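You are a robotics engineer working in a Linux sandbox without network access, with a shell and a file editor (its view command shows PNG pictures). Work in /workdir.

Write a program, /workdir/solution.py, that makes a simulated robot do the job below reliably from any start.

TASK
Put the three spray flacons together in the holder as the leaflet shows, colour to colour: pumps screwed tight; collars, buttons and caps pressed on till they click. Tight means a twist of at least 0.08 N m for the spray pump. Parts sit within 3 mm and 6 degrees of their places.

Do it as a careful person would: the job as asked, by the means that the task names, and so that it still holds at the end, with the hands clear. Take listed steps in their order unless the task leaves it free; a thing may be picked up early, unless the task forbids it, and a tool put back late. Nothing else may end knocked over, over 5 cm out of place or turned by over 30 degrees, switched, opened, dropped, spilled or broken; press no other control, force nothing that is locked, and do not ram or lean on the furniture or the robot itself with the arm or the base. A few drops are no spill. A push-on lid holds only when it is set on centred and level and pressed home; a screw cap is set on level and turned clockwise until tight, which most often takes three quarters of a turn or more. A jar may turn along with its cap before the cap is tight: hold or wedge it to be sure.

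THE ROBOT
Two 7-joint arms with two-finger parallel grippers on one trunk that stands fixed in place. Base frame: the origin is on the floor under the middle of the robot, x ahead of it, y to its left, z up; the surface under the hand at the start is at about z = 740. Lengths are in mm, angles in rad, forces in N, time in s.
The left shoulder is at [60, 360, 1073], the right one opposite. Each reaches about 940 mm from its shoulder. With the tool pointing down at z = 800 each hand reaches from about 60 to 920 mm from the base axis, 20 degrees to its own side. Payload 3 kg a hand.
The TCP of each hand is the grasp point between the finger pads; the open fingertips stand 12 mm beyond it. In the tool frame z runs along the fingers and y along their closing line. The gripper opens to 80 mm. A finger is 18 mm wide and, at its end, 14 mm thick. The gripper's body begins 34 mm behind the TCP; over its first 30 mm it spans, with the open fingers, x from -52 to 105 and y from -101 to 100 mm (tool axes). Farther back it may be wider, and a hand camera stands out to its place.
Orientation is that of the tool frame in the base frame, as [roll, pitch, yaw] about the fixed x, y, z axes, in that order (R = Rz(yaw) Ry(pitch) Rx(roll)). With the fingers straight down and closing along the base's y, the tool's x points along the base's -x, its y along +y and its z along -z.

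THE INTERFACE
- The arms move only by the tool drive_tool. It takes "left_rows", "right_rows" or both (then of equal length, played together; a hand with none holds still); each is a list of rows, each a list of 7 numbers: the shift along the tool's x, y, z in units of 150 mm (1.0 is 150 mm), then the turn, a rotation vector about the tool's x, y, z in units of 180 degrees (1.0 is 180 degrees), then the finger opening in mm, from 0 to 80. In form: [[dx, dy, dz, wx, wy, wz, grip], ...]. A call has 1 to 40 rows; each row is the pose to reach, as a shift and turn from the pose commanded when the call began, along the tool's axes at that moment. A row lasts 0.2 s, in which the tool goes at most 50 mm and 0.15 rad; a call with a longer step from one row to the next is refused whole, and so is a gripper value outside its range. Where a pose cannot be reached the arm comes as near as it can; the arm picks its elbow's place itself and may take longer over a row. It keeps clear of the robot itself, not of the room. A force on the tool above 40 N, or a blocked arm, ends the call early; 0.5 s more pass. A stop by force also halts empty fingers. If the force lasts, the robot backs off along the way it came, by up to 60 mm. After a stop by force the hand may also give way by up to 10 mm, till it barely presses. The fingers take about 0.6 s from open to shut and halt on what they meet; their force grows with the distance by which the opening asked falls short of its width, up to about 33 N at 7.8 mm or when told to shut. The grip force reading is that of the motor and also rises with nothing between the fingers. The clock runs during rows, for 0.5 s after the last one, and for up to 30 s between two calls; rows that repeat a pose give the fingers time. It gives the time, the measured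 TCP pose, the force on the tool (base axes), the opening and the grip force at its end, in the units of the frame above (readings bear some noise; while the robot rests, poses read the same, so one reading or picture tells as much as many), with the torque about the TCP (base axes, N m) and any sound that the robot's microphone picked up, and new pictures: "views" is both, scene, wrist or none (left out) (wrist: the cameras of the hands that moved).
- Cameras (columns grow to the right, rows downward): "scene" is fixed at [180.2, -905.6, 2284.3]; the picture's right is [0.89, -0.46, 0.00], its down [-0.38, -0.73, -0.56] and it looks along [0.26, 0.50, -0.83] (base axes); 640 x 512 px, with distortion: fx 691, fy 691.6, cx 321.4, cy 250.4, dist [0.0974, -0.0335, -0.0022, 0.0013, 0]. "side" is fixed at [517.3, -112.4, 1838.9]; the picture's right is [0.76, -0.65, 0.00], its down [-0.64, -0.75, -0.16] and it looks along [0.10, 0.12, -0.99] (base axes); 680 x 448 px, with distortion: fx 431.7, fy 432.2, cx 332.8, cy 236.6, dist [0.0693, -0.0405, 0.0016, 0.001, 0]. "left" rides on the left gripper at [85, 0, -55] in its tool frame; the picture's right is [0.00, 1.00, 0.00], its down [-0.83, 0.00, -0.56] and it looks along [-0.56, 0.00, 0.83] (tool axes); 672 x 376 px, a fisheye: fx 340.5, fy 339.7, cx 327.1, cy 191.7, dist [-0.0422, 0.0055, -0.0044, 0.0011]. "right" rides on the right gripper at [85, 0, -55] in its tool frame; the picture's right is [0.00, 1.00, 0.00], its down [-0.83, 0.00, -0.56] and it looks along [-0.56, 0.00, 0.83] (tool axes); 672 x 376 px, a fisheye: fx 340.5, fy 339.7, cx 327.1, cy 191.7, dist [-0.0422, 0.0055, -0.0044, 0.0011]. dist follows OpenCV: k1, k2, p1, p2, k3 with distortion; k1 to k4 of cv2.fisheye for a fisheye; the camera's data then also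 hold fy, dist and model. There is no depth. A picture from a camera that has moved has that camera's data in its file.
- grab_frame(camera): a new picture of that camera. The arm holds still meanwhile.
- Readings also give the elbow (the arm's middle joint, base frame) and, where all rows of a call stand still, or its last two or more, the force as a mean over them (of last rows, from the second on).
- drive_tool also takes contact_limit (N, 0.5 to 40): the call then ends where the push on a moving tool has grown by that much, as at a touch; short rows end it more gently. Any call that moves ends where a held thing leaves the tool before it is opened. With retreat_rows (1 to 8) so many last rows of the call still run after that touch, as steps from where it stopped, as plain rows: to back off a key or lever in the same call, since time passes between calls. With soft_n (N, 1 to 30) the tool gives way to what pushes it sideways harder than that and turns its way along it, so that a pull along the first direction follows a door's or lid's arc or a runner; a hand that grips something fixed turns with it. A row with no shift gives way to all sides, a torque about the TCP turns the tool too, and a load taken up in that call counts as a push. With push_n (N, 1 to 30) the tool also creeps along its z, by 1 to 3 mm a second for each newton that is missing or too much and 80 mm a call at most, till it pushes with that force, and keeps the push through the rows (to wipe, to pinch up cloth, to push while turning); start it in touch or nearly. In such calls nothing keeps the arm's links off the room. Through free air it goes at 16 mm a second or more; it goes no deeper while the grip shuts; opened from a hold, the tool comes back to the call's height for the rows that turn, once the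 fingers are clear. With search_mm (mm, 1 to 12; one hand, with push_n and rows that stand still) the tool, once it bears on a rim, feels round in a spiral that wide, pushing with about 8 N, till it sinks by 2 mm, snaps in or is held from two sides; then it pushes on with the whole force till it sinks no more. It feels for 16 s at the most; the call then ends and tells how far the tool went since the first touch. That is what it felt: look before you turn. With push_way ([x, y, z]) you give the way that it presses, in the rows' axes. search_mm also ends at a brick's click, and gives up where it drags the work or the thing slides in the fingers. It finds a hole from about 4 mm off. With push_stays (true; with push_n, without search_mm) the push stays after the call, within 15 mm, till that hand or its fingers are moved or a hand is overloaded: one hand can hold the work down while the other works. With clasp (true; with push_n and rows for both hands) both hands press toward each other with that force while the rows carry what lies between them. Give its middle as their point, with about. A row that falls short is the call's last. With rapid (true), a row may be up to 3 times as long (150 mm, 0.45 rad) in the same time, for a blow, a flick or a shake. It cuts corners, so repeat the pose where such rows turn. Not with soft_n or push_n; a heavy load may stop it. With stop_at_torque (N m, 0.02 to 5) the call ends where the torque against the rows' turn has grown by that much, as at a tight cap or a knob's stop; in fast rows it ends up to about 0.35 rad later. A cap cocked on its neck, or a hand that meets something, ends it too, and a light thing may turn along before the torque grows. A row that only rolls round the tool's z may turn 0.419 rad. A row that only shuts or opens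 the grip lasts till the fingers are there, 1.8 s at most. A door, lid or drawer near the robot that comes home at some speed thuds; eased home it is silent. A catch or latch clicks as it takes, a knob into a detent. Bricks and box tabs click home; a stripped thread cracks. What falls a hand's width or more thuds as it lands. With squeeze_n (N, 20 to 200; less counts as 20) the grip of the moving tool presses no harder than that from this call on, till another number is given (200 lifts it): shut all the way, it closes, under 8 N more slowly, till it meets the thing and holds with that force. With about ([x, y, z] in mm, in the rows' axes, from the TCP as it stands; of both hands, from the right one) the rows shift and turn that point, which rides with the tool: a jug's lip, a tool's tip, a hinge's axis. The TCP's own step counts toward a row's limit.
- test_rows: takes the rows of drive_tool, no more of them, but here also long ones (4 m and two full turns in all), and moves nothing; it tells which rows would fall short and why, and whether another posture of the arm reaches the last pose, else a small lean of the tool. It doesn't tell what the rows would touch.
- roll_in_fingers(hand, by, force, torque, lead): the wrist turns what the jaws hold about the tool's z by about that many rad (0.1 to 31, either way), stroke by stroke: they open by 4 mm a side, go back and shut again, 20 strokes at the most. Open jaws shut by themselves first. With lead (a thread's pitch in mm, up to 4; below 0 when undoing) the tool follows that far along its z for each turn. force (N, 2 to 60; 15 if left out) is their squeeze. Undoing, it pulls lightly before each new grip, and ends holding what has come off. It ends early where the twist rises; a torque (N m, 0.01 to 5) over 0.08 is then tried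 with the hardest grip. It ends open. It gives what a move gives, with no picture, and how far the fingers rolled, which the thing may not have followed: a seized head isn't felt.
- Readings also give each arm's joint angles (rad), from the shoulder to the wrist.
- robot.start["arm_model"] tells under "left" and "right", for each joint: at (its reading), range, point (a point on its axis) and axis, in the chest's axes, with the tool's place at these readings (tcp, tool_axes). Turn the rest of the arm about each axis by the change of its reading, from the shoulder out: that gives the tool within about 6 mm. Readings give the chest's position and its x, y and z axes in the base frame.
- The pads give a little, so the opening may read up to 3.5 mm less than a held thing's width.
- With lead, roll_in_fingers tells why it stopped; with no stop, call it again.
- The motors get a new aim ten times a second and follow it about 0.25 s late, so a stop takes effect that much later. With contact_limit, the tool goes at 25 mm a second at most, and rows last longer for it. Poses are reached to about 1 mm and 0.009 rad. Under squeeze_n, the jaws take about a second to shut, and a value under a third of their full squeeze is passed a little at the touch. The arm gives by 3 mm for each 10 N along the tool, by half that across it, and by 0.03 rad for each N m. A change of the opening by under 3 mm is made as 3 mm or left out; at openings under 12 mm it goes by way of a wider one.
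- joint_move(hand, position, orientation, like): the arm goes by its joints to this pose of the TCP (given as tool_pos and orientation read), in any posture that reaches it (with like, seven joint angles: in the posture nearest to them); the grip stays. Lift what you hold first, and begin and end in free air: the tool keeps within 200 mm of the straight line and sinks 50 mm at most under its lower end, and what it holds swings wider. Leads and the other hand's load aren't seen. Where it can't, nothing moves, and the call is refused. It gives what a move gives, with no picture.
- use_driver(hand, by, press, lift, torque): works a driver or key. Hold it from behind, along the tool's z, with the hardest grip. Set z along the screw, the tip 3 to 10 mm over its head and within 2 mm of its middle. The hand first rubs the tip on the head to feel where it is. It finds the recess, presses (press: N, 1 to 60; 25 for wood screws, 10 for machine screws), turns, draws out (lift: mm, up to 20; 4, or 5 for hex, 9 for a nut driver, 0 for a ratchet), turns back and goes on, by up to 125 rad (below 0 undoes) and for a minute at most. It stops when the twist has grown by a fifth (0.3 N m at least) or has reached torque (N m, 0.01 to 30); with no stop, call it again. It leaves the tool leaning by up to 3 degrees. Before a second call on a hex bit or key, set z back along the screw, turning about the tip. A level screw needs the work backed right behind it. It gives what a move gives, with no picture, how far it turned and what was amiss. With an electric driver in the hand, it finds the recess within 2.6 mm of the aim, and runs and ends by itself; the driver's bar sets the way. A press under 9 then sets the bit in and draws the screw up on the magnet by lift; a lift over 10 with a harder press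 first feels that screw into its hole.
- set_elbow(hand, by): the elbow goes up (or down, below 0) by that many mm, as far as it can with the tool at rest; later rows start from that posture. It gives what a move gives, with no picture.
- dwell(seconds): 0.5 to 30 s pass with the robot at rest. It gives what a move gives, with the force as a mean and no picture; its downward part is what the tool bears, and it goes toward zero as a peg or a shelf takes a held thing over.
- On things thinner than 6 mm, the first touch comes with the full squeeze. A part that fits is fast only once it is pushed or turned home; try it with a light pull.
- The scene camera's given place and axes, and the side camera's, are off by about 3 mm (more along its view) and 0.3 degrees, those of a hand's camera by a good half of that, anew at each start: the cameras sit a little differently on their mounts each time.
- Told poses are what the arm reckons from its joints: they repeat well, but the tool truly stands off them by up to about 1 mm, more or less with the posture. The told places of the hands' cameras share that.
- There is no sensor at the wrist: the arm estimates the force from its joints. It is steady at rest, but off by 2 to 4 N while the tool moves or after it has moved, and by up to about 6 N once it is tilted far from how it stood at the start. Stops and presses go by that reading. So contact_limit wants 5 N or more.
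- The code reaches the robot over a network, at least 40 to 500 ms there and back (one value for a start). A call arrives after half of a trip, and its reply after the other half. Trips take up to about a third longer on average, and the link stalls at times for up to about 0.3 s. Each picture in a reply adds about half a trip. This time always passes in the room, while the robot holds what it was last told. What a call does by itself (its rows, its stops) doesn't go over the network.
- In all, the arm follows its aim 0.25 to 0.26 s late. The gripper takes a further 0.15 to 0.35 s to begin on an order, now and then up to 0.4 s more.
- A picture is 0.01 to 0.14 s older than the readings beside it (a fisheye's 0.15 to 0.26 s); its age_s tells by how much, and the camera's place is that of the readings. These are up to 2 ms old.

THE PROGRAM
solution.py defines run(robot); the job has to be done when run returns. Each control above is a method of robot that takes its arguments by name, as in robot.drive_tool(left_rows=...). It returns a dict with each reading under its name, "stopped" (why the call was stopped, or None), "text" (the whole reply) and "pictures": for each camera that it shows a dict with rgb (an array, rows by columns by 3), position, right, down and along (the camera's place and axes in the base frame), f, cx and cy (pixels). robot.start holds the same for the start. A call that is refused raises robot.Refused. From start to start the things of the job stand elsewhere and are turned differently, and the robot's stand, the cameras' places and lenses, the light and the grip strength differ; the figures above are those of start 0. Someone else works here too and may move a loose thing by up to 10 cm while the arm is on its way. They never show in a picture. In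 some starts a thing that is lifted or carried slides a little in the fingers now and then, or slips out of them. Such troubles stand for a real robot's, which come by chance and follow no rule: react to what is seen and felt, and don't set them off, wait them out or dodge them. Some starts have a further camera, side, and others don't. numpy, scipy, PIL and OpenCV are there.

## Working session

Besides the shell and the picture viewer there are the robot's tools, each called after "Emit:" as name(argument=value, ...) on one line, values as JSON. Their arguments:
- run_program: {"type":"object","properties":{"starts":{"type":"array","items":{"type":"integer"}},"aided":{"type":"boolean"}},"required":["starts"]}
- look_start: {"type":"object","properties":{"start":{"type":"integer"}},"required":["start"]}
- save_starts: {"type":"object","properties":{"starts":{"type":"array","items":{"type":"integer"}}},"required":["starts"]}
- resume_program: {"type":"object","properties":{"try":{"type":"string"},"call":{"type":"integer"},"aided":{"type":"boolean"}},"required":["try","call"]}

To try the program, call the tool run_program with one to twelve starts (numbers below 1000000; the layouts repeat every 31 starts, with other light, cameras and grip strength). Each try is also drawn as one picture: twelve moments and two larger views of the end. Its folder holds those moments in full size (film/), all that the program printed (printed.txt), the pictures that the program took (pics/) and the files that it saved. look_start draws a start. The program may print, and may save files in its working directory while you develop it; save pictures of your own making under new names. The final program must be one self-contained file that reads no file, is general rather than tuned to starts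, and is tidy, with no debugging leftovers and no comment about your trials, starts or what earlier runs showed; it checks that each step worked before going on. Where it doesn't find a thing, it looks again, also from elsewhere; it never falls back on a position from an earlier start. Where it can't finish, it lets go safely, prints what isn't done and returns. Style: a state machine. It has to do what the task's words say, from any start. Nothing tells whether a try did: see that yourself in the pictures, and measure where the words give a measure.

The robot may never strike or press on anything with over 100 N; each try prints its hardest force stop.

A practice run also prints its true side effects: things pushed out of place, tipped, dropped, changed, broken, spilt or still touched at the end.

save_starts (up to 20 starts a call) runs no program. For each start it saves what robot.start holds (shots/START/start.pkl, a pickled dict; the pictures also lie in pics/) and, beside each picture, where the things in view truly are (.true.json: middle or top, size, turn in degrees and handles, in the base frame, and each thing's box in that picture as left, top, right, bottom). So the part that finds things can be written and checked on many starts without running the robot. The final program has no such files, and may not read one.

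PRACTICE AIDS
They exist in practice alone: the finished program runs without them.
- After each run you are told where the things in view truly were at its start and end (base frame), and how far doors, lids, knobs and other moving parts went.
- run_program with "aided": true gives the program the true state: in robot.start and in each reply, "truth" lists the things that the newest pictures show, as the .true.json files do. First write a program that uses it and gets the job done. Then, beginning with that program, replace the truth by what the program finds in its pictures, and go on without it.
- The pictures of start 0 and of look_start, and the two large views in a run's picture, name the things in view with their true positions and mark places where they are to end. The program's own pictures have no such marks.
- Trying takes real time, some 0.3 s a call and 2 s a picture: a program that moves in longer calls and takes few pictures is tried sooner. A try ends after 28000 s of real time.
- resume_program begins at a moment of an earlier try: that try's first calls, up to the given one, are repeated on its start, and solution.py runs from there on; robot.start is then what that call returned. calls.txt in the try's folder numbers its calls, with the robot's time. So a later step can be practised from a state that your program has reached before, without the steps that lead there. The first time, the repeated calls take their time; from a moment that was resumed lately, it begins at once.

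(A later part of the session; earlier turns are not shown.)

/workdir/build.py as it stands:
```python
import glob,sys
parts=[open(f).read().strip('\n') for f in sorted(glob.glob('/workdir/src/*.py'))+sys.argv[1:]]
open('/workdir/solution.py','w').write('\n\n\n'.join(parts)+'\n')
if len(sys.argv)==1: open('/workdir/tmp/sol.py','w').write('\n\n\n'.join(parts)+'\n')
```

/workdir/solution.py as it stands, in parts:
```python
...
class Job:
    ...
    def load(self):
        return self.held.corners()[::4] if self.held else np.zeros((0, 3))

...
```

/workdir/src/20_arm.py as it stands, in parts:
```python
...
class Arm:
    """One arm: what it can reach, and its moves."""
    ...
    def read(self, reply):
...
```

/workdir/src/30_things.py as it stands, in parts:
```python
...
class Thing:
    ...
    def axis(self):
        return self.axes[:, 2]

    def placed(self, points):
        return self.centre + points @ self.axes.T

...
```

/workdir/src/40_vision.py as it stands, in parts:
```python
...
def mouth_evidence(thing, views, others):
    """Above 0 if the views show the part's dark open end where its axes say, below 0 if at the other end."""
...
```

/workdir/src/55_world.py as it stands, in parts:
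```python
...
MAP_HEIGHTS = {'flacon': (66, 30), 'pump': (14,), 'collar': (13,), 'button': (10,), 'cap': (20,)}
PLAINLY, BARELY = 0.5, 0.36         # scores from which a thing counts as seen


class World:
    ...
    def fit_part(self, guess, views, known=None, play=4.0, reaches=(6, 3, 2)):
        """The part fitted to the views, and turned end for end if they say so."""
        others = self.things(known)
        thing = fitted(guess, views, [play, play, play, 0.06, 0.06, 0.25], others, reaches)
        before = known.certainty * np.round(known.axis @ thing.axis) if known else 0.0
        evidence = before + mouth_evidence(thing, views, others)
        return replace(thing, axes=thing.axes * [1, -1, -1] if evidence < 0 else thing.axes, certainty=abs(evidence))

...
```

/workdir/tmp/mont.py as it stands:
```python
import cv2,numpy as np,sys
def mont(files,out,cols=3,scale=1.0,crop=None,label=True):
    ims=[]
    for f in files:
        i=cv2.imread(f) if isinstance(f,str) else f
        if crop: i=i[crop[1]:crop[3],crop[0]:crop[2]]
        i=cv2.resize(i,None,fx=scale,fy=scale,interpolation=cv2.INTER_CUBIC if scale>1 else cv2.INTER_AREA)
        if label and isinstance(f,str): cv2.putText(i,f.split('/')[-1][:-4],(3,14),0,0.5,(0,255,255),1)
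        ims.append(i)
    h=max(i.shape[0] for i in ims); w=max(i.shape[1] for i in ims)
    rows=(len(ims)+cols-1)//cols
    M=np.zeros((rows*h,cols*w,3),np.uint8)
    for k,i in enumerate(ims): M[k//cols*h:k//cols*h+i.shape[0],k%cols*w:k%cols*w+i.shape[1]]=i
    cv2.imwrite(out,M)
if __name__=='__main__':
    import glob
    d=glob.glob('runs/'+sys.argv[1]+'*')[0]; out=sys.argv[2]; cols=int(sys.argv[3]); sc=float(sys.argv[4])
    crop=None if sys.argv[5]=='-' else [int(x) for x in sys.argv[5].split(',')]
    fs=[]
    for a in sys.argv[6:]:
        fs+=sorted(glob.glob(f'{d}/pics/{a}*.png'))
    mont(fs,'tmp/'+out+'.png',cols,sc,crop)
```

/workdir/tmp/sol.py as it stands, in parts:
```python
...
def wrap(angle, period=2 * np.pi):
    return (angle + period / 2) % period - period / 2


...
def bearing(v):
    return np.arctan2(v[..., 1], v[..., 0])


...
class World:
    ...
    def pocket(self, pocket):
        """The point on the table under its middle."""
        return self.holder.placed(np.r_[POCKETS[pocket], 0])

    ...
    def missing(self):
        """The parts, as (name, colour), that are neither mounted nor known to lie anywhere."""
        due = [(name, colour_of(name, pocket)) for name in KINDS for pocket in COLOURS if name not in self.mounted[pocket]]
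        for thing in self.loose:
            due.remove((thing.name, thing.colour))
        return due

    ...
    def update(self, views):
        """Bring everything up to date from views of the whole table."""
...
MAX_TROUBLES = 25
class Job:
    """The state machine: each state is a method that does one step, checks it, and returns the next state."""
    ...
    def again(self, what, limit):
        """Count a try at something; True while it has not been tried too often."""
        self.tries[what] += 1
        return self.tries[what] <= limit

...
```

```bash
cd /workdir; cat src/60_planning.py
```

```text
# ---------------------------------------------------------------- planning

JAW_PLAY = 9.0                      # how much wider than a part the jaws open round it
MAX_TILT = 64 * DEG
CLOSE, NEAR, WIDE = 1.5, 6.0, 16.0  # the margins by which things are widened in the relief


def skin(solids, spacing):
    """Points on those faces of the hand's boxes that can look down."""
    points = []
    for solid in solids:
        xs, ys, zs = (np.linspace(-half, half, int(np.ceil(2 * half / spacing)) + 1) for half in solid.half)
        points.append(np.vstack([grid(xs, ys, zs[-1:]), grid(xs[[0, -1]], ys, zs[:-1])]) + solid.middle)
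    return np.vstack(points)


BODY_POINTS = np.vstack([skin([replace(solid, size=(*solid.size[:2], 36), middle=solid.middle + (solid.half[2] - 18) * UP)
                               for solid in HAND_BODY[:3]], 12), skin(HAND_BODY[3:], 42)])
WRIST_POINTS = np.vstack([ring(70, -30, 10), ring(40, -65, 6), -75 * UP])


def finger_points(opening):
    solids = fingers(opening)
    return np.vstack([skin(solids[:2], 5), skin(solids[2:], 11)])


class Relief:
    """How high the things stand over the table, for asking how near a hand comes to them from above."""
    CORNER, SHAPE = np.array([200, -1000]), np.array([1100, 2000])

    def __init__(self, things):
        self.maps = {margin: TABLE + footprints(things, self.SHAPE, self.CORNER, 1.0, margin) for margin in (CLOSE, NEAR, WIDE)}
        self.top = max(thing.corners()[:, 2].max() for thing in things if thing.solids and thing.name != 'leaflet')

    def heights(self, margin, x, y):
        rows, columns = (np.clip(np.int32(value + 0.5 - corner), 0, size - 1)
                         for value, corner, size in zip((x, y), self.CORNER, self.SHAPE))
        return self.maps[margin][rows, columns]

    def gaps(self, poses, points, *margins):
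        """For each margin and pose, the least height of these points of the hand over what is under them."""
        gaps, points = [np.zeros((len(margins), 0))], np.float32(points.T)
        for start in range(0, len(poses), 300):
            some = poses[start:start + 300]
            x, y, z = np.moveaxis(np.float32(tool_axes(some)) @ points + np.float32(some[:, :3, None]), 1, 0)
            gaps.append([(z - self.heights(margin, x, y)).min(1) for margin in margins])
        return np.hstack(gaps)

    def wrist_gaps(self, arm, poses):
        x, y, z = (arm.posture(poses)[0][:, None] + WRIST_POINTS).T
        return (z - self.heights(WIDE, x, y)).min(0)

    def crowding(self, arm, poses, opening, slack=0.0):
        """0 where the hand has plenty of room at work, more where it has little, infinite where it has none."""
        costs = np.full(len(poses), np.inf)
        close, near = self.gaps(poses, finger_points(opening), CLOSE, NEAR)
        fits = close > 0.6 - slack
        body, wide = self.gaps(poses[fits], BODY_POINTS, NEAR, WIDE)
        cost = 0.6 * np.clip(1 - near[fits] / 2, 0, 1) + 0.5 * np.clip(1 - wide / 12, 0, 2)
        costs[fits] = np.where((body > 3 - slack) & (self.wrist_gaps(arm, poses[fits]) > 5), cost, np.inf)
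        return costs

    def headroom(self, arm, poses, load):
        """How far the hand and its load are over everything round them."""
        points = np.vstack([finger_points(arm.width), BODY_POINTS, load])
        return np.minimum(self.gaps(poses, points, WIDE)[0], self.wrist_gaps(arm, poses))

    def raised(self, arm, pose, load, room=6.0):
        """The pose, lifted as far as is needed to have that headroom."""
        return shifted(pose, max(room - self.headroom(arm, pose[None], load)[0], 0) * UP)

    def route(self, arm, goal, load):
        """Poses that lead up, across and down to the goal. A long way goes over the height of every part."""
        start, goal = arm.pose, arm.unwound(goal)
        far = np.linalg.norm(goal[:2] - start[:2]) > 100
        lowest = np.vstack([grid((-9, 9), [0], [12]), grid((-54, 104), [0], [-38]), load])
        across = between(start, goal)
        bow = np.sin(np.linspace(0, np.pi, len(across)))[:, None] ** 2
        for rise, ease in product(range(0, 240, 8), (0.0, 0.5, 1.0)):
            level = shifted(across, -70 * ease * bow * heading(bearing(across[:, :3] - arm.shoulder)))
            level[:, 2], level[:, 4:] = max(start[2], goal[2]) + rise, across[:, 4:] * (1 - ease * bow)
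            level = arm.drawn_in(level)
            if not np.isfinite(arm.strain(level[1:])).all():
                continue
            if far and (level[:, 2:3] + tool_axes(level)[:, 2] @ lowest.T).min() < self.top + 10:
                continue
            if self.headroom(arm, level, load).min() > 5:
                return np.vstack([arm.drawn_in(between(start, np.r_[start[:2], level[0, 2:]]))[1:], level,
                                  arm.drawn_in(between(np.r_[goal[:2], level[-1, 2:]], goal))[:-1], goal])
        raise Trouble(f'the {arm.name} hand finds no free way')


@dataclass
class Grips:
    """Ways to hold a part: the tool's axes and place in the part's frame, the part's width, and how poor the hold is."""
    axes: np.ndarray
    places: np.ndarray
    widths: np.ndarray
    costs: np.ndarray


def grip_costs(kind, axes, places):
    """A hold is good if much of the part's side lies on the pads, and infinite if next to none does."""
    half = kind.solids[0].half[2]
    side = (np.linspace(-half, half, 41)[:, None] * UP - places[:, None]) @ axes
    overlap = 2 * half * np.mean((np.abs(side[..., 0]) < 8.5) & (side[..., 2] > -6.5) & (side[..., 2] < 11.5), axis=1)
    rear = ((np.vstack([solid.corners for solid in kind.solids]) - places[:, None]) @ axes)[..., 2].min(1)
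    costs = (np.maximum(min(1.5 * half, 15) - overlap, 0) / 3) ** 2 + (np.linalg.norm(places[:, :2], axis=1) / 6) ** 2
    return np.where((overlap > 4) & (rear > -27), costs, np.inf)


@cache
def grips_for(name):
    kind = KINDS[name]
    solid, half = kind.solids[0], kind.solids[0].half[2]
    if not solid.round:
        twists = [(np.eye(3), 0.0), (turn(90 * DEG * UP), 1.0)]
    else:
        skews = (-60, -30, 30, 60, 90) if name in ('button', 'collar') else ()
        twists = [(np.eye(3), 0.0)] + [(turn([skew * DEG, 0, 0]), 1.0 if skew == 90 else 4.0) for skew in skews]
    offsets = grid(np.arange(-9, 10, 3) if solid.round else [0], [0], np.arange(0, half + 4, half / 5))
    tilts = tool_axes(np.arange(-180, 180, 6)[:, None] * DEG * np.eye(5)[4])
    axes, places = np.repeat(tilts, len(offsets), axis=0), np.tile(offsets, (len(tilts), 1))
    costs = grip_costs(kind, axes, places)
    good = costs < 6
    sets = [(twist @ axes[good], places[good] @ twist.T, np.full(good.sum(), np.ptp(solid.corners @ twist[:, 1])),
             costs[good] + extra) for twist, extra in twists]
    return Grips(*map(np.concatenate, zip(*sets)))


def stances(arm, relief, thing, grips, slack=0.0):
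    """For each grip and each like turn of the part about its axis: the hand's pose, and how awkward that is."""
    count = 24 if thing.solids[0].round else 2
    frames = thing.axes @ turn(np.arange(count)[:, None] * 2 * np.pi / count * UP)
    level, down = (grips.axes[:, :, k] @ frames[:, 2].T for k in (1, 2))
    grip, spin = np.nonzero((np.abs(level) < 0.12) & (down < -np.cos(MAX_TILT)))
    poses, costs = np.zeros((*level.shape, 5)), np.full(level.shape, np.inf)
    places = thing.centre + (frames[spin] @ grips.places[grip, :, None])[..., 0]
    poses[grip, spin] = tool_pose(places, frames[spin] @ grips.axes[grip])
    costs[grip, spin] = arm.strain(poses[grip, spin]) + (poses[grip, spin, 4] / (50 * DEG)) ** 2
    for width in np.unique(grips.widths):
        some = np.isfinite(costs) & (grips.widths == width)[:, None]
        costs[some] += relief.crowding(arm, poses[some], width + JAW_PLAY, slack)
    return poses, costs


def best_stances(arms, relief, thing, grips, bias=None):
    """For each arm and grip, the least awkward pose and its cost."""
    poses, costs = map(np.array, zip(*(stances(arm, relief, thing, grips) for arm in arms)))
    costs = costs + bias(poses) if bias else costs
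    best = costs.argmin(-1)[..., None]
    return np.take_along_axis(poses, best[..., None], 2)[:, :, 0], np.take_along_axis(costs, best, 2)[..., 0]


def benches(world, thing):
    """The part as it could be put down on free spots that both arms reach, to be taken up in a better way."""
    heights = footprints(world.things(thing), world.table.shape, (MAP_X[0], MAP_Y[0]), CELL)
    flat = world.table & (heights < 7) & (cv2.morphologyEx(heights, cv2.MORPH_GRADIENT, np.ones((3, 3))) == 0)
    room, from_tall = (cv2.distanceTransform(np.uint8(mask), cv2.DIST_L2, 5) * CELL for mask in (flat, heights < 22))
    reach = np.hypot(MAP_X[:, None] - 60, np.abs(MAP_Y) + 360)
    merit = np.minimum(room, 50) * 3 + np.minimum(from_tall, 130) / 2 - np.maximum(reach - 700, 0) / 2
    needed = 62 if thing.name == 'pump' else 36 if thing.name == 'flacon' else 27
    spots = [(x, y) for x, y, value in peaks(np.float32(np.where(room > needed, merit, -1e3)), 3, 110) if value > -1e3]
    ways = attitudes(thing.name)[thing.name == 'pump':1 if thing.axis[2] > 0.9 else None]
    return [replace(resting(thing.name, thing.colour, x, y, axes, world.support(x, y)), certainty=thing.certainty)
            for x, y in spots for turns in ways for axes in turns]


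@dataclass
class Move:
    """One carry: which arm takes the part how, and where it puts it."""
    arm: Arm
    thing: Thing
    pick: np.ndarray
    width: float
    goal: Thing
    place: np.ndarray
    final: bool
    cost: float


REGRIP = 4.0                        # what a further carry costs


def plan_move(arms, world, thing, seat, like=None):
    """The first carry on the easiest way of a part to its seat, close to a former plan if one is given; or None."""
    def bias(poses):
        change = (wrap(poses[..., 3] - like.pick[3]) / (60 * DEG)) ** 2 + ((poses[..., 4] - like.pick[4]) / (30 * DEG)) ** 2
        return np.where([[[arm is like.arm]] for arm in arms], np.minimum(change, 1.5), 1.5)

    relief, grips = Relief(world.things(thing)), grips_for(thing.name)
    picks, pick_costs = best_stances(arms, relief, thing, grips, like and bias)
    goals, ends = [seat], [best_stances(arms, relief, seat, grips)]
    totals = np.array([ends[0][1] + grips.costs])
    if (pick_costs + totals).min() > REGRIP + 1.5:
        goals += benches(world, thing)
        ends += [best_stances(arms, relief, goal, grips) for goal in goals[1:]]
        costs = np.array([cost for _, cost in ends])
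        onward = np.r_[0, np.full(len(goals) - 1, np.inf)]
        for _ in range(3):
            totals = costs + onward[:, None, None] + grips.costs
            onward[1:] = (costs[1:] + totals.min(0)).min((1, 2), initial=np.inf) + REGRIP
    totals = totals + pick_costs
    end, arm, grip = np.unravel_index(totals.argmin(), totals.shape)
    if not np.isfinite(totals.min()):
        return None
    return Move(arms[arm], thing, picks[arm, grip], grips.widths[grip], goals[end], ends[end][0][arm, grip], end == 0, totals.min())


def plan_stroke(arms, relief, pump):
    """The arm and the poses of the longest easy clockwise stroke on a seated pump."""
    grips = grips_for('pump')
    centred = (np.abs(grips.places[:, 0]) < 1) & (grips.costs < 3)
    grips = Grips(grips.axes[centred], grips.places[centred], grips.widths[centred], grips.costs[centred])
    strokes = []
    for arm in arms:
        poses, costs = stances(arm, relief, pump, grips)
        for steps in (12, 9, 6, 4, 3):
            worst = np.max([np.roll(costs, step, axis=1) for step in range(steps + 1)], axis=0) + grips.costs[:, None]
            grip, spin = np.unravel_index(worst.argmin(), worst.shape)
            strokes.append((worst.min() + 12 / steps, arm, poses[grip, spin], steps * 15 * DEG))
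    cost, arm, start, angle = min(strokes, key=lambda stroke: stroke[0])
    if not np.isfinite(cost):
        raise Trouble('no hand can turn the pump')
    return arm, start, angle


def plan_push(arms, world, thing, at_hand):
    """An arm and a pose in which its fingertips rest on top of a part."""
    tilts = np.arange(-30, 31, 6) * DEG
    top = thing.solids[0].half[2] + 12 * np.cos(tilts) + 9 * np.abs(np.sin(tilts))
    aside = 12 * np.sin(tilts) - 9 * np.sign(tilts) * np.cos(tilts) * (np.abs(tilts) > 0.01)
    grips = Grips(tool_axes(tilts[:, None] * np.eye(5)[4]), np.c_[-aside, 0 * top, top],
                  np.full(len(tilts), thing.solids[0].size[1] / 2), (tilts / (20 * DEG)) ** 2)
    poses, costs = best_stances(arms, Relief(world.things(thing)), thing, grips)
    costs = costs + grips.costs + [[2.0 * (arm is not at_hand)] for arm in arms]
    arm, grip = np.unravel_index(costs.argmin(), costs.shape)
    if not np.isfinite(costs.min()):
        raise Trouble(f'no hand can reach the top of the {thing}')
    return arms[arm], poses[arm, grip]


def plan_inspection(arms, world, thing, end):
    """An arm and a pose from which its camera looks into that end of a lying part, or else into the other."""
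    others = world.things(thing)
    relief, options = Relief(world.things()), []
    ends, aside, rise, distance = np.array(list(product((end, -end), np.arange(-50, 51, 25) * DEG,
                                                        np.arange(30, 61, 10) * DEG, (140, 180, 230)))).T
    poses = np.zeros((len(ends), 5))
    poses[:, 3], poses[:, 4] = bearing(-ends[:, None] * thing.axis) + aside, 56 * DEG - rise
    cameras = thing.centre + distance[:, None] * (np.sin(rise)[:, None] * UP - np.cos(rise)[:, None] * heading(poses[:, 3]))
    poses[:, :3] = cameras - tool_axes(poses) @ CAMERA
    merit = (np.cos(aside) * np.cos(rise) - 0.25) * (150 / distance) * np.where(ends == end, 1, 0.6)
    merit[Screens(others).cut(thing.centre + 2 * UP, cameras)] = 0
    for arm in arms:
        free = relief.headroom(arm, poses, np.zeros((0, 3))) > 8
        values = np.where(free, merit - 0.08 * arm.strain(poses) - 0.05 * (arm.side * thing.centre[1] < 0), -np.inf)
        options.append((values.max(), arm, poses[values.argmax()]))
    value, arm, pose = max(options, key=lambda option: option[0])
    if not np.isfinite(value):
        raise Trouble(f'no camera can look into the {thing}')
    return arm, pose
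```

```bash
cd /workdir; cat tmp/data.py; cat tmp/s1.py; ls shots/0 shots/0/pics; cat shots/0/pics/000_scene.true.json | head -c 2500
```

```text
import pickle,numpy as np,cv2,sys,glob
sys.path.insert(0,'/workdir/tmp')
from sol import *
from mont import mont
np.set_printoptions(precision=2,suppress=True,linewidth=200)
RUNS=['016_start6','017_start9','017_start25','017_start3']
def load(r):
    d=pickle.load(open(f'/workdir/runs/{r}/data.pkl','rb')); d['eyes']={}
    for h in('left','right'):
        L=[l for l in d['log'] if l['hand']==h]
        for l in L: l['shot']=Shot(l['pic'],l['place'],l['axes'],l['width'])
        e=d['eyes'][h]=Eye([l['shot'] for l in L[:4]])
        for l in L: l['view']=e.view(l['shot'])
    return d
def crop(v,P,half=50,S=5,things=(),gain=1.3,allsolids=False):
    c=v.pixels(np.array(P,float)).round().astype(int); o=c-half
    M=np.array([[S,0,-o[0]*S+(S-1)/2],[0,S,-o[1]*S+(S-1)/2]],float)
    im=cv2.warpAffine(np.clip(v.rgb[:,:,::-1]*gain,0,255).astype(np.uint8),M,(2*half*S,2*half*S),flags=cv2.INTER_CUBIC)
    draw(im,v,things,M,allsolids); return im
def draw(im,v,things,M=np.eye(3)[:2],allsolids=False,col=(0,255,255),r=1):
    for t in things:
        for b in t.solids:
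            if not(b.paint or allsolids): continue
            P,n=v.outline(t,b,2.5)
            for u in v.pixels(P): cv2.circle(im,tuple((M@np.r_[u,1]).round().astype(int)),r,col,-1)
from data import *
import time
def report(w,truth):
    for x in w.loose+[w.holder]:
        c=[t for t in truth if t['name'].split()[-1]==x.name]; t=min(c,key=lambda t:np.linalg.norm(x.centre-t['centre']))
        m=x.placed(np.array([0,0,{'flacon':5.5,'pump':-22.5,'holder':13}.get(x.name,0)]))
        lean=np.degrees(np.arccos(x.axes[2,2])); yaw=np.degrees(bearing(x.axes[:,2 if lean>45 else 0]))
        print('  %-13s'%x,m-t['centre'],'lean %.0f/%d yaw %.0f/%d'%(lean,t['tilt'],yaw,t['yaw']),'sc %.2f cert %.2f'%(x.score,x.certainty))
    print('missing',w.missing())
if __name__=='__main__':
  for r in sys.argv[1:]:
    d=load(RUNS[int(r)]); V=[l['view'] for l in d['log'] if l['tag']=='survey']
    t=time.time(); w=World(); w.update(V); print(r,time.time()-t)
    for x in w.furniture[2:]: print('  ',x.name,x.centre,np.degrees(bearing(x.axes[:,0])).round(1),np.round(x.score,2))
    report(w,d['truth'])
    pickle.dump(w,open(f'w{r}.pkl','wb'))
shots/0:
pics
start.pkl

shots/0/pics:
000_left.json
000_left.png
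000_left.true.json
000_right.json
000_right.png
000_right.true.json
000_scene.json
000_scene.png
000_scene.true.json
000_side.json
000_side.png
000_side.true.json
{"time_s": 0.0, "things": [{"name": "flacon holder", "centre": [764.0, 19.0, 753.0], "size": [230.0, 72.0, 26.0], "yaw": -26.0, "tilt": 0, "foot_top_z": [740.0, 766.0], "box": [313, 218, 400, 245]}, {"name": "red flacon", "centre": [750.0, 214.0, 783.0], "size": [46.0, 30.0, 75.0], "yaw": 152.0, "tilt": 0, "foot_top_z": [746.0, 821.0], "box": [310, 168, 326, 191]}, {"name": "green flacon", "centre": [647.0, 373.0, 783.0], "size": [46.0, 30.0, 75.0], "yaw": -76.0, "tilt": 0, "foot_top_z": [746.0, 821.0], "box": [252, 142, 270, 167]}, {"name": "blue flacon", "centre": [641.0, 300.0, 783.0], "size": [46.0, 30.0, 75.0], "yaw": -6.0, "tilt": 0, "foot_top_z": [746.0, 821.0], "box": [260, 161, 280, 186]}, {"name": "spray pump", "centre": [797.0, 376.0, 790.0], "size": [20.0, 20.0, 78.0], "yaw": -82.0, "tilt": 0, "foot_top_z": [751.0, 829.0], "box": [303, 124, 310, 132]}, {"name": "gold collar", "centre": [656.0, -472.0, 748.0], "size": [24.0, 24.0, 16.0], "yaw": -138.0, "tilt": 0, "foot_top_z": [740.0, 756.0], "box": [414, 398, 425, 410]}, {"name": "black push button", "centre": [548.0, -404.0, 747.0], "size": [13.0, 13.0, 14.0], "yaw": -11.0, "tilt": 0, "foot_top_z": [740.0, 753.0], "box": [362, 396, 367, 404]}, {"name": "red flacon cap", "centre": [596.0, -376.0, 761.0], "size": [30.0, 30.0, 38.0], "yaw": 108.0, "tilt": 90, "foot_top_z": [746.0, 776.0], "box": [368, 372, 385, 386]}, {"name": "spray pump", "centre": [807.0, 307.0, 790.0], "size": [20.0, 20.0, 78.0], "yaw": -82.0, "tilt": 0, "foot_top_z": [751.0, 829.0], "box": [317, 139, 324, 147]}, {"name": "gold collar", "centre": [602.0, -223.0, 754.0], "size": [24.0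, 24.0, 16.0], "yaw": -21.0, "tilt": 0, "foot_top_z": [746.0, 762.0], "box": [342, 322, 353, 334]}, {"name": "black push button", "centre": [769.0, -252.0, 753.0], "size": [13.0, 13.0, 14.0], "yaw": 80.0, "tilt": 0, "foot_top_z": [746.0, 759.0], "box": [407, 306, 413, 313]}, {"name": "green flacon cap", "centre": [832.0, -167.0, 754.0], "size": [30.0, 30.0, 38.0], "yaw": 81.0, "tilt": 90, "foot_top_z": [733.0, 776.0], "box": [405, 267, 423, 282]}, {"name": "spray pump", "centre": [818.0, 238.0, 790.0], "size": [20.0, 20.0, 78.0], "yaw": -82.0, "tilt": 0, "foot_top_z": [751.0, 829.0], "box": [331, 154, 339, 162]}, {"name": "gold collar", "centre": [766.0, -439.0, 754.0], "size": [24.0, 24.0, 16.0], "yaw": -34.0, "tilt": 0, "foot_top_z": [746.0, 762.0], "box": [446, 365, 457, 377]}, {"name": "black push button", "centre": [857.0, -393.0, 747.0], "si
```

View /workdir/start0/pics/000_side.png

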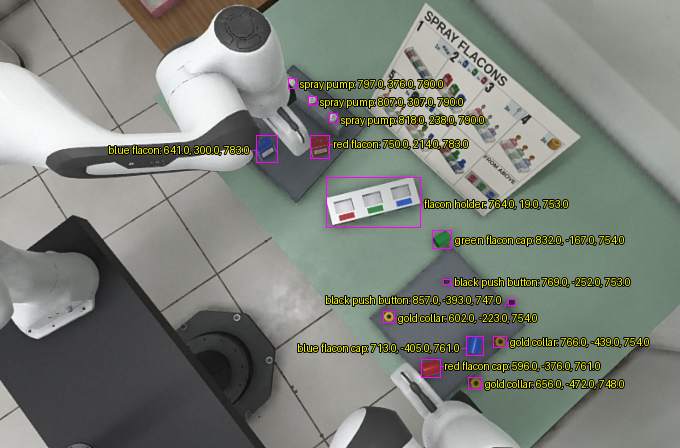

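```bash
cd /workdir; python build.py; cd tmp; OMP_NUM_THREADS=1 python plansim.py w 3
```

```text
red flacon    left  [699. 337. 803.]  -85  17 -> [775. -65. 803.]    4  18 w46 cost 2.7  0.1s
green flacon  left  [771. 409. 803.]    0  12 -> [770.  10. 803.]  -85  12 w30 cost 0.7  0.1s
blue flacon   left  [772. 305. 796.]   16   0 -> [765.  84. 796.]  -85   0 w30 cost 0.0  0.0s
white pump    left  [854. 238. 822.]  -45  24 -> [775. -65. 828.]  -10  24 w20 cost 1.0  0.6s
white pump    left  [858. 308. 821.]    0  12 -> [770.  10. 826.]  -25  12 w20 cost 0.2  0.5s
white pump    left  [862. 378. 821.]    0  12 -> [765.  84. 826.]  -25  12 w20 cost 0.2  0.6s
gold collar   right [ 773. -178.  755.]   89   0 -> [776. -62. 825.]   79   0 w24 cost 0.6  0.7s
gold collar   right [ 811. -328.  761.]   91 -11 -> [770.  10. 825.]  154 -12 w24 cost 0.7  0.7s
gold collar   right [ 905. -179.  756.] -165 -29 -> [762.  84. 827.] -175 -29 w24 cost 5.7  2.0s
black button  right [ 745. -349.  761.]    0  -6 -> [775. -65. 845.]  139  -6 w13 cost 0.2  0.7s
FAIL button green [ 696. -474.  746.] [-6. -8. -0.]
FAIL button blue [ 781. -470.  746.] [ -0.  -0. -10.]
red cap       right [ 796. -406.  764.]   93 -41 -> [776. -68. 832.]   94  48 w30 cost 3.2  0.5s
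green cap     right [ 641. -396.  764.]  -52  -1 -> [602. 145. 758.]   99   0 w30 cost 8.2 BENCH 3.7s
green cap     left  [604. 134. 758.]  -80 -47 -> [767.  10. 840.]  -10  42 w30 cost 3.7  0.5s
blue cap      right [ 815. -288.  764.]   59  30 -> [762.  86. 843.]  154 -60 w30 cost 4.5  0.4s
```

```bash
cd /workdir; df -h . | tail -1; ls runs | tail -3; ls runs/017_start3 runs/017_start3/pics | head -30; head -20 runs/017_start3/calls.txt
cat > exp/log.py <<'EOF'
# ---------------------------------------------------------------- dev logging
import pickle, time, traceback, sys
np.set_printoptions(precision=1, suppress=True, linewidth=220)
LOG = {'shots': [], 'states': []}
CLOCK = {'t': 0.0, 'calls': 0, 'truth': None}
RESUME = None
STOP_AT = None

def P(*a):
    print('[%4d %6.1f]' % (CLOCK['calls'], CLOCK['t']), *a, flush=True)

def fp(p):
    return '(%.1f %.1f %.1f | %.0f %.0f)' % (*p[:3], np.degrees(wrap(p[3])), np.degrees(p[4]))

def ft(t):
    if t is None: return 'None'
    return '%s %s ax%s sc%.2f ce%.2f' % (t, t.centre, np.array2string(t.axis, precision=2), t.score, t.certainty)

def vs_truth(t):
    if t is None or not CLOCK['truth']: return ''
    c = [x for x in CLOCK['truth'] if x['name'].split()[-1] == t.name]
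    if not c: return ''
    m = t.placed(np.array([0, 0, {'flacon': 5.5, 'pump': -22.5, 'holder': 13}.get(t.name, 0)]))
    x = min(c, key=lambda x: np.linalg.norm(m - x['centre']))
    return ' ERR%s tilt%s' % (m - x['centre'], x['tilt'])

class Spy:
    def __init__(self, robot):
        self._r = robot; self.start = robot.start; self.Refused = robot.Refused
    def __getattr__(self, name):
        f = getattr(self._r, name)
        def call(**kw):
            CLOCK['calls'] += 1
            try:
                r = f(**kw)
            except self.Refused as e:
                P('REFUSED', name, str(e)[:300]); raise
            CLOCK['t'] = r.get('time', CLOCK['t'])
            if r.get('truth') is not None and name == 'grab_frame': CLOCK['truth'] = r['truth']
            opts = {k: v for k, v in kw.items() if k not in ('left_rows', 'right_rows', 'camera', 'like', 'position', 'orientation', 'hand', 'push_way')}
            if name == 'drive_tool':
                h = 'left' if 'left_rows' in kw else 'right'
                if opts or r.get('stopped') or r.get('heard'):
                    P('   drive', h, len(kw[h + '_rows']), opts, '->', np.array(r[h + '_tool_pos']), 'F', np.array(r[h + '_wrist_force']), 'Mz', r[h + '_moment'][2], 'w', r[h + '_grip_width'], 'gf', r[h + '_gripper_force'],
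                      ('STOP ' + str(r['stopped'])[:110]) if r.get('stopped') else '', ('HEARD ' + str(r['heard'])) if r.get('heard') else '')
                if 'search_mm' in kw: P('   ', r['text'][:500].replace('\n', ' | '))
            elif r.get('stopped') or r.get('heard'):
                P('   ', name, r.get('stopped'), r.get('heard'))
            return r
        return call

def _getstate(self):
    return {k: v for k, v in self.__dict__.items() if k != 'robot'}
Arm.__getstate__ = _getstate

def after(owner, name, tell):
    f = owner[name] if isinstance(owner, dict) else getattr(owner, name)
    def g(*a, **k):
        t0 = time.process_time(); r = f(*a, **k); tell(r, time.process_time() - t0, *a, **k); return r
    g.__name__ = name
    if isinstance(owner, dict): owner[name] = g
    else: setattr(owner, name, g)

def _shot(r, dt, arm, *a, **k):
    LOG['shots'].append(dict(call=CLOCK['calls'], hand=arm.name, truth=CLOCK['truth'], state=CLOCK.get('state'),
                             shot=replace(r, picture={k: v for k, v in r.picture.items() if k != 'rgb'})))
after(Arm, 'shot', _shot)
def _update(r, dt, w, *a, **k):
    P('  update %.0fs' % dt, 'missing', w.missing(), 'holder', w.holder.centre, '%.0f' % np.degrees(bearing(w.holder.axes[:, 0])), '%.2f' % w.holder.score)
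    if not CLOCK.get('updated') or w.missing():
        for t in w.loose: P('     ', ft(t))
    CLOCK['updated'] = True
after(World, 'update', _update)
after(World, 'find_again', lambda r, dt, w, known, *a, **k: P('  seen', ft(r), 'moved', '' if r is None else r.centre - known.centre, vs_truth(r)))
def _holder(r, dt, w, h, *a, **k):
    if CLOCK.get('state') != 'survey': P('  holder', r.centre, '%.1f sc%.2f' % (np.degrees(bearing(r.axes[:, 0])), r.score), 'moved', r.centre - h.centre, vs_truth(r))
after(World, 'fit_holder', _holder)
after(globals(), 'measured_in_hand', lambda r, dt, held, *a, **k: P('  in hand', ft(r), 'shift', r.centre - held.centre, 'turn', np.degrees(Rotation.from_matrix(r.axes @ held.axes.T).as_rotvec())))
after(globals(), 'plan_move', lambda m, dt, *a, **k: P('  plan', 'None' if m is None else '%s %s -> %s w%.0f cost %.1f %s %.1fs' % (m.arm.name, fp(m.pick), fp(m.place), m.width, m.cost, '' if m.final else 'BENCH', dt)))
after(globals(), 'plan_stroke', lambda r, dt, *a, **k: P('  stroke', r[0].name, fp(r[1]), np.degrees(r[2])))
after(Job, 'placing', lambda r, dt, job, goal: P('  placing', fp(r), 'goal', goal.centre, 'base-pocket', (goal.centre - job.world.pocket(job.pocket))[:2]))
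after(Job, 'height_on_seat', lambda r, dt, job, *a: P('  HEIGHT', None if r is None else round(r, 2)))

def _run(self, state=None):
    state = state or self.survey
    while state:
        CLOCK['state'] = state.__name__
        LOG['states'].append((CLOCK['calls'], state.__name__, pickle.dumps({k: v for k, v in self.__dict__.items() if k != 'robot'})))
        if state.__name__ != 'choose': P(state.__name__.upper(), self.pocket, self.thing or '', 'j3 %.1f' % self.arm.joints[2])
        if STOP_AT and STOP_AT(self, state.__name__): return
        try:
            state = state()
        except (Trouble, self.robot.Refused) as trouble:
            P(f'TROUBLE: {trouble}.')
            state = self.recover if self.again('anything', MAX_TROUBLES) else self.finish

def run(robot):
    spy = Spy(robot)
    try:
        if RESUME:
            call, name, blob = RESUME
            job = Job.__new__(Job); job.__dict__.update(pickle.loads(blob)); job.robot = spy; CLOCK['calls'] = call
            for arm in job.arms: arm.robot = spy
            _run(job, getattr(job, name))
        else:
            _run(Job(spy))
    except Exception:
        print(traceback.format_exc())
    finally:
        for k, (c, n, b) in enumerate(LOG['states']): pass
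        LOG['shots'] = pickle.dumps(LOG['shots'])
        import gzip; pickle.dump(LOG, gzip.open('log.pkl.gz', 'wb', 1))
        P('cpu %.0f' % time.process_time(), 'module', __name__)
EOF
python build.py exp/log.py; python -c "import solution"
```

```text
/dev/vda        252G  1.9G   80G   3% /
017_start25
017_start3
017_start9
runs/017_start3:
calls.txt
data.pkl
film
film.png
pics
printed.txt
solution.py

runs/017_start3/pics:
000_left.json
000_left.png
000_right.json
000_right.png
000_scene.json
000_scene.png
000_side.json
000_side.png
005_left.json
005_left.png
007_left.json
007_left.png
010_left.json
010_left.png
012_left.json
012_left.png
015_left.json
015_left.png
017_left.json
017_left.png
1 2.0 s joint_move
2 4.0 s joint_move
3 6.3 s drive_tool
4 6.5 s grab_frame
5 9.2 s drive_tool
6 9.4 s grab_frame
7 12.7 s drive_tool
8 12.9 s grab_frame
9 15.6 s drive_tool
10 15.8 s grab_frame
11 20.3 s drive_tool
12 20.5 s grab_frame
13 25.0 s drive_tool
14 25.2 s grab_frame
15 29.7 s drive_tool
16 29.9 s grab_frame
17 34.4 s drive_tool
18 34.6 s grab_frame
19 38.9 s drive_tool
20 42.8 s drive_tool
```

```bash
cd /workdir; python - <<'EOF'
import re
p='src/55_world.py'; s=open(p).read()
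s=s.replace("""        evidence = before + mouth_evidence(thing, views, others)
""","""        evidence = (before or UPRIGHT * np.round(thing.axis[2])) + mouth_evidence(thing, views, others)
""")
s=s.replace("""PLAINLY, BARELY = 0.5, 0.36         # scores from which a thing counts as seen
""","""PLAINLY, BARELY = 0.5, 0.36         # scores from which a thing counts as seen
UPRIGHT = 0.12                      # the evidence that it takes to believe that a part stands on its head
""")
open(p,'w').write(s)
EOF
python build.py; python build.py exp/log.py
```

```text
(no output)
```

Emit:
run_program(starts=[0], aided=true)

```text
start 0: the program ran to its end; ended at 0 s after 0 calls; force stops 0; side effects: none; picture: runs/018_start0/film.png
truly, at the start (base frame, mm): flacon holder middle [764.0, 19.0, 753.0], turned -26.0 degrees; red flacon middle [750.0, 214.0, 783.0], turned 152.0 degrees; green flacon middle [647.0, 373.0, 783.0], turned -76.0 degrees; blue flacon middle [641.0, 300.0, 783.0], turned -6.0 degrees; spray pump middle [797.0, 376.0, 790.0], turned -82.0 degrees; gold collar middle [656.0, -472.0, 748.0], turned -138.0 degrees; black push button middle [548.0, -404.0, 747.0], turned -11.0 degrees; red flacon cap middle [596.0, -376.0, 761.0], turned 108.0 degrees; spray pump middle [807.0, 307.0, 790.0], turned -82.0 degrees; gold collar middle [602.0, -223.0, 754.0], turned -21.0 degrees; black push button middle [769.0, -252.0, 753.0], turned 80.0 degrees; green flacon cap middle [832.0, -167.0, 754.0], turned 81.0 degrees; spray pump middle [818.0, 238.0, 790.0], turned -82.0 degrees; gold collar middle [766.0, -439.0, 754.0], turned -34.0 degrees; black push button middle [857.0, -393.0, 747.0], turned -23.0 degrees; blue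 flacon cap middle [713.0, -405.0, 761.0], turned 55.0 degrees
truly, at the end (base frame, mm): flacon holder middle [764.0, 19.0, 753.0], turned -26.0 degrees; red flacon middle [750.0, 214.0, 783.0], turned 152.0 degrees; green flacon middle [647.0, 373.0, 783.0], turned -76.0 degrees; blue flacon middle [641.0, 300.0, 783.0], turned -6.0 degrees; spray pump middle [797.0, 376.0, 790.0], turned -82.0 degrees; gold collar middle [656.0, -472.0, 748.0], turned -138.0 degrees; black push button middle [548.0, -404.0, 747.0], turned -11.0 degrees; red flacon cap middle [596.0, -376.0, 761.0], turned 108.0 degrees; spray pump middle [807.0, 307.0, 790.0], turned -82.0 degrees; gold collar middle [602.0, -223.0, 754.0], turned -21.0 degrees; black push button middle [769.0, -252.0, 753.0], turned 80.0 degrees; green flacon cap middle [832.0, -167.0, 754.0], turned 81.0 degrees; spray pump middle [818.0, 238.0, 790.0], turned -82.0 degrees; gold collar middle [766.0, -439.0, 754.0], turned -34.0 degrees; black push button middle [857.0, -393.0, 747.0], turned -23.0 degrees; blue flacon cap middle [713.0, -405.0, 761.0], turned 55.0 degrees
Traceback (most recent call last):
  File "solution.py", line 1614, in run
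    _run(Job(spy))
    ~~~~^^^^^^^^^^
  File "solution.py", line 1596, in _run
    LOG['states'].append((CLOCK['calls'], state.__name__, pickle.dumps({k: v for k, v in self.__dict__.items() if k != 'robot'})))
                                                          ~~~~~~~~~~~~^^^^^^^^^^^^^^^^^^^^^^^^^^^^^^^^^^^^^^^^^^^^^^^^^^^^^^^^^^
_pickle.PicklingError: Can't pickle <class '<run_path>.Arm'>: import of module '<run_path>' failed

[   0    0.0] cpu 1 module <run_path>
```

```bash
cd /workdir; python - <<'EOF'
p='exp/log.py'; s=open(p).read()
s=s.replace("def _getstate(self):","""import types
_m = sys.modules['sol'] = types.ModuleType('sol')
for _k, _v in list(globals().items()):
    if isinstance(_v, type) and _v.__module__ == __name__:
        _v.__module__ = 'sol'; setattr(_m, _k, _v)

def _getstate(self):""")
s=s.replace("        for k, (c, n, b) in enumerate(LOG['states']): pass\n","")
open(p,'w').write(s)
EOF
python build.py exp/log.py; cat > tmp/t_log.py <<'EOF'
import runpy,pickle
g=runpy.run_path('/workdir/solution.py')
class R:
    class Refused(Exception): pass
    start=pickle.load(open('/workdir/shots/0/start.pkl','rb'))
import os; os.chdir('/tmp'); g['run'](R())
EOF
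python tmp/t_log.py 2>&1 | tail -8
```

```text
  File "/workdir/solution.py", line 224, in park
    self.read(self.robot.joint_move(hand=self.name, position=(PARK * [1, self.side, 1]).tolist(),
              ^^^^^^^^^^^^^^^^^^^^^
  File "/workdir/solution.py", line 1539, in __getattr__
    f = getattr(self._r, name)
AttributeError: 'R' object has no attribute 'joint_move'

[   0    0.0] cpu 1 module <run_path>
```

Emit:
run_program(starts=[0], aided=true)

```text
start 0: the program ran to its end; ended at 1472 s after 793 calls; force stops 1, the hardest at 40 N; side effects: none; picture: runs/019_start0/film.png
truly, at the start (base frame, mm): flacon holder middle [764.0, 19.0, 753.0], turned -26.0 degrees; red flacon middle [750.0, 214.0, 783.0], turned 152.0 degrees; green flacon middle [647.0, 373.0, 783.0], turned -76.0 degrees; blue flacon middle [641.0, 300.0, 783.0], turned -6.0 degrees; spray pump middle [797.0, 376.0, 790.0], turned -82.0 degrees; gold collar middle [656.0, -472.0, 748.0], turned -138.0 degrees; black push button middle [548.0, -404.0, 747.0], turned -11.0 degrees; red flacon cap middle [596.0, -376.0, 761.0], turned 108.0 degrees; spray pump middle [807.0, 307.0, 790.0], turned -82.0 degrees; gold collar middle [602.0, -223.0, 754.0], turned -21.0 degrees; black push button middle [769.0, -252.0, 753.0], turned 80.0 degrees; green flacon cap middle [832.0, -167.0, 754.0], turned 81.0 degrees; spray pump middle [818.0, 238.0, 790.0], turned -82.0 degrees; gold collar middle [766.0, -439.0, 754.0], turned -34.0 degrees; black push button middle [857.0, -393.0, 747.0], turned -23.0 degrees; blue flacon cap middle [713.0, -405.0, 761.0], turned 55.0 degrees
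truly, at the end (base frame, mm): flacon holder middle [763.0, 21.0, 753.0], turned -26.0 degrees; red flacon middle [699.0, 59.0, 783.0], turned 154.0 degrees; green flacon middle [766.0, 26.0, 783.0], turned -26.0 degrees; blue flacon middle [833.0, -8.0, 783.0], turned 154.0 degrees; spray pump middle [833.0, -8.0, 795.0], turned -33.0 degrees; gold collar middle [699.0, 59.0, 818.0], turned 150.0 degrees; black push button middle [766.0, 26.0, 836.0], turned 171.0 degrees; red flacon cap middle [596.0, -376.0, 761.0], turned 101.0 degrees; spray pump middle [766.0, 26.0, 795.0], turned -96.0 degrees; gold collar middle [833.0, -8.0, 818.0], turned -119.0 degrees; black push button middle [833.0, -8.0, 836.0], turned -53.0 degrees; green flacon cap middle [832.0, -167.0, 754.0], turned 81.0 degrees; spray pump middle [699.0, 59.0, 795.0], turned -110.0 degrees; gold collar middle [766.0, 26.0, 818.0], turned -91.0 degrees; black push button middle [857.0, -393.0, 747.0], turned -23.0 degrees; blue flacon cap middle [833.0, -8.0, 829.0], turned -100.0 degrees
 -1.3  2.4]  ERR[-1.6  0.1 -0.1] tilt90
[ 758 1384.0]   plan right (711.4 -404.8 763.9 | 35 -37) -> (831.4 -9.9 828.2 | 79 54) w30 cost 4.2  0.3s
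[ 758 1384.0] APPROACH blue blue cap j3 0.8
[ 765 1398.4]   seen blue cap [ 711.8 -404.8  760.2] ax[ 0.82  0.57 -0.02] sc0.81 ce0.29 moved [ 0.4  0.1 -0.6]  ERR[-1.2  0.2 -0.8] tilt90
[ 765 1398.4]   plan right (711.8 -404.8 763.2 | 34 -37) -> (831.4 -9.9 828.2 | 79 54) w30 cost 4.3  0.2s
[ 765 1398.4] PICK blue blue cap j3 0.2
[ 768 1405.2]    drive right 11 {'contact_limit': 8.0} -> [ 711.8 -404.3  763.1] F [ 1.1 -0.1 -0.2] Mz 0.3 w 39.4 gf 0.1  
[ 769 1406.4]    drive right 1 {'squeeze_n': 200.0} -> [ 711.8 -404.3  763.1] F [ 1.1 -0.2 -0.1] Mz 0.29 w 29.2 gf 32.7  
[ 770 1408.2] AIM blue blue cap j3 0.2
[ 774 1415.5]   holder [760.8  23.3 738.5] -26.5 sc0.43 moved [-1.7  1.7 -0.7]  ERR[-2.2  2.3 -1.5] tilt0
[ 774 1415.5]   in hand blue cap [-2.5 -0.1  2.1] ax[-0.8  0.  -0.6] sc0.67 ce0.29 shift [-0.9 -0.1 -0.4] turn [-0.  -0.8  0.1]
[ 774 1415.5]   placing (829.7 -9.2 826.9 | 79 53) goal [830.4  -6.2 827.6] base-pocket [ 0.3 -0.5]
[ 774 1415.5] MOUNT blue blue cap j3 1.0
[ 776 1420.4]    drive right 9 {'contact_limit': 8.0} -> [829.9  -8.8 845.3] F [ 3.6  2.9 -0.6] Mz 0.26 w 29.2 gf 32.5  
[ 777 1421.4]    drive right 2 {'contact_limit': 8.0} -> [829.3  -9.3 846.4] F [ 2.7  3.9 -1. ] Mz 0.05 w 29.2 gf 32.9  
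[ 778 1422.4]    drive right 2 {'contact_limit': 8.0} -> [828.9  -9.4 845.5] F [ 2.3  3.1 -0.5] Mz 0.1 w 29.2 gf 32.9  
[ 779 1423.4]    drive right 2 {'contact_limit': 8.0} -> [830.6  -9.1 846.6] F [ 2.6  3.  -1.3] Mz 0.19 w 29.2 gf 32.9  
[ 780 1426.5]    drive right 12 {'contact_limit': 6.0} -> [830.4  -9.4 828.6] F [2.4 3.3 2. ] Mz 0.09 w 29.2 gf 33.1  
[ 781 1429.1]    drive right 10 {'push_n': 24, 'soft_n': 3} -> [830.9  -9.5 827.3] F [ 1.8  5.3 23.6] Mz 0.04 w 29.2 gf 32.8  HEARD snap
[ 783 1433.0] CHECK blue blue cap j3 1.0
[ 790 1447.7]   holder [760.9  20.8 737.9] -26.0 sc0.59 moved [ 0.1 -2.5 -0.6]  ERR[-2.1 -0.2 -2.1] tilt0
[ 790 1447.7]   seen blue cap [831.   -7.7 827. ] ax[0. 0. 1.] sc0.50 ce0.42 moved [-0.6 -1.3 -1. ]  ERR[-2.   0.3 -2. ] tilt0
[ 790 1447.7]   HEIGHT 0.08
The blue cap is home in the blue pocket.
[ 790 1447.7]   plan None
[ 790 1447.7]   plan None
[ 790 1447.7]   plan None
[ 790 1447.7]   plan None
[ 790 1447.7]   plan None
[ 790 1447.7] FINISH green green cap j3 0.2
Not done: button (red pocket), cap (red pocket), cap (green pocket).
[ 793 1471.7] cpu 101 module <run_path>
```

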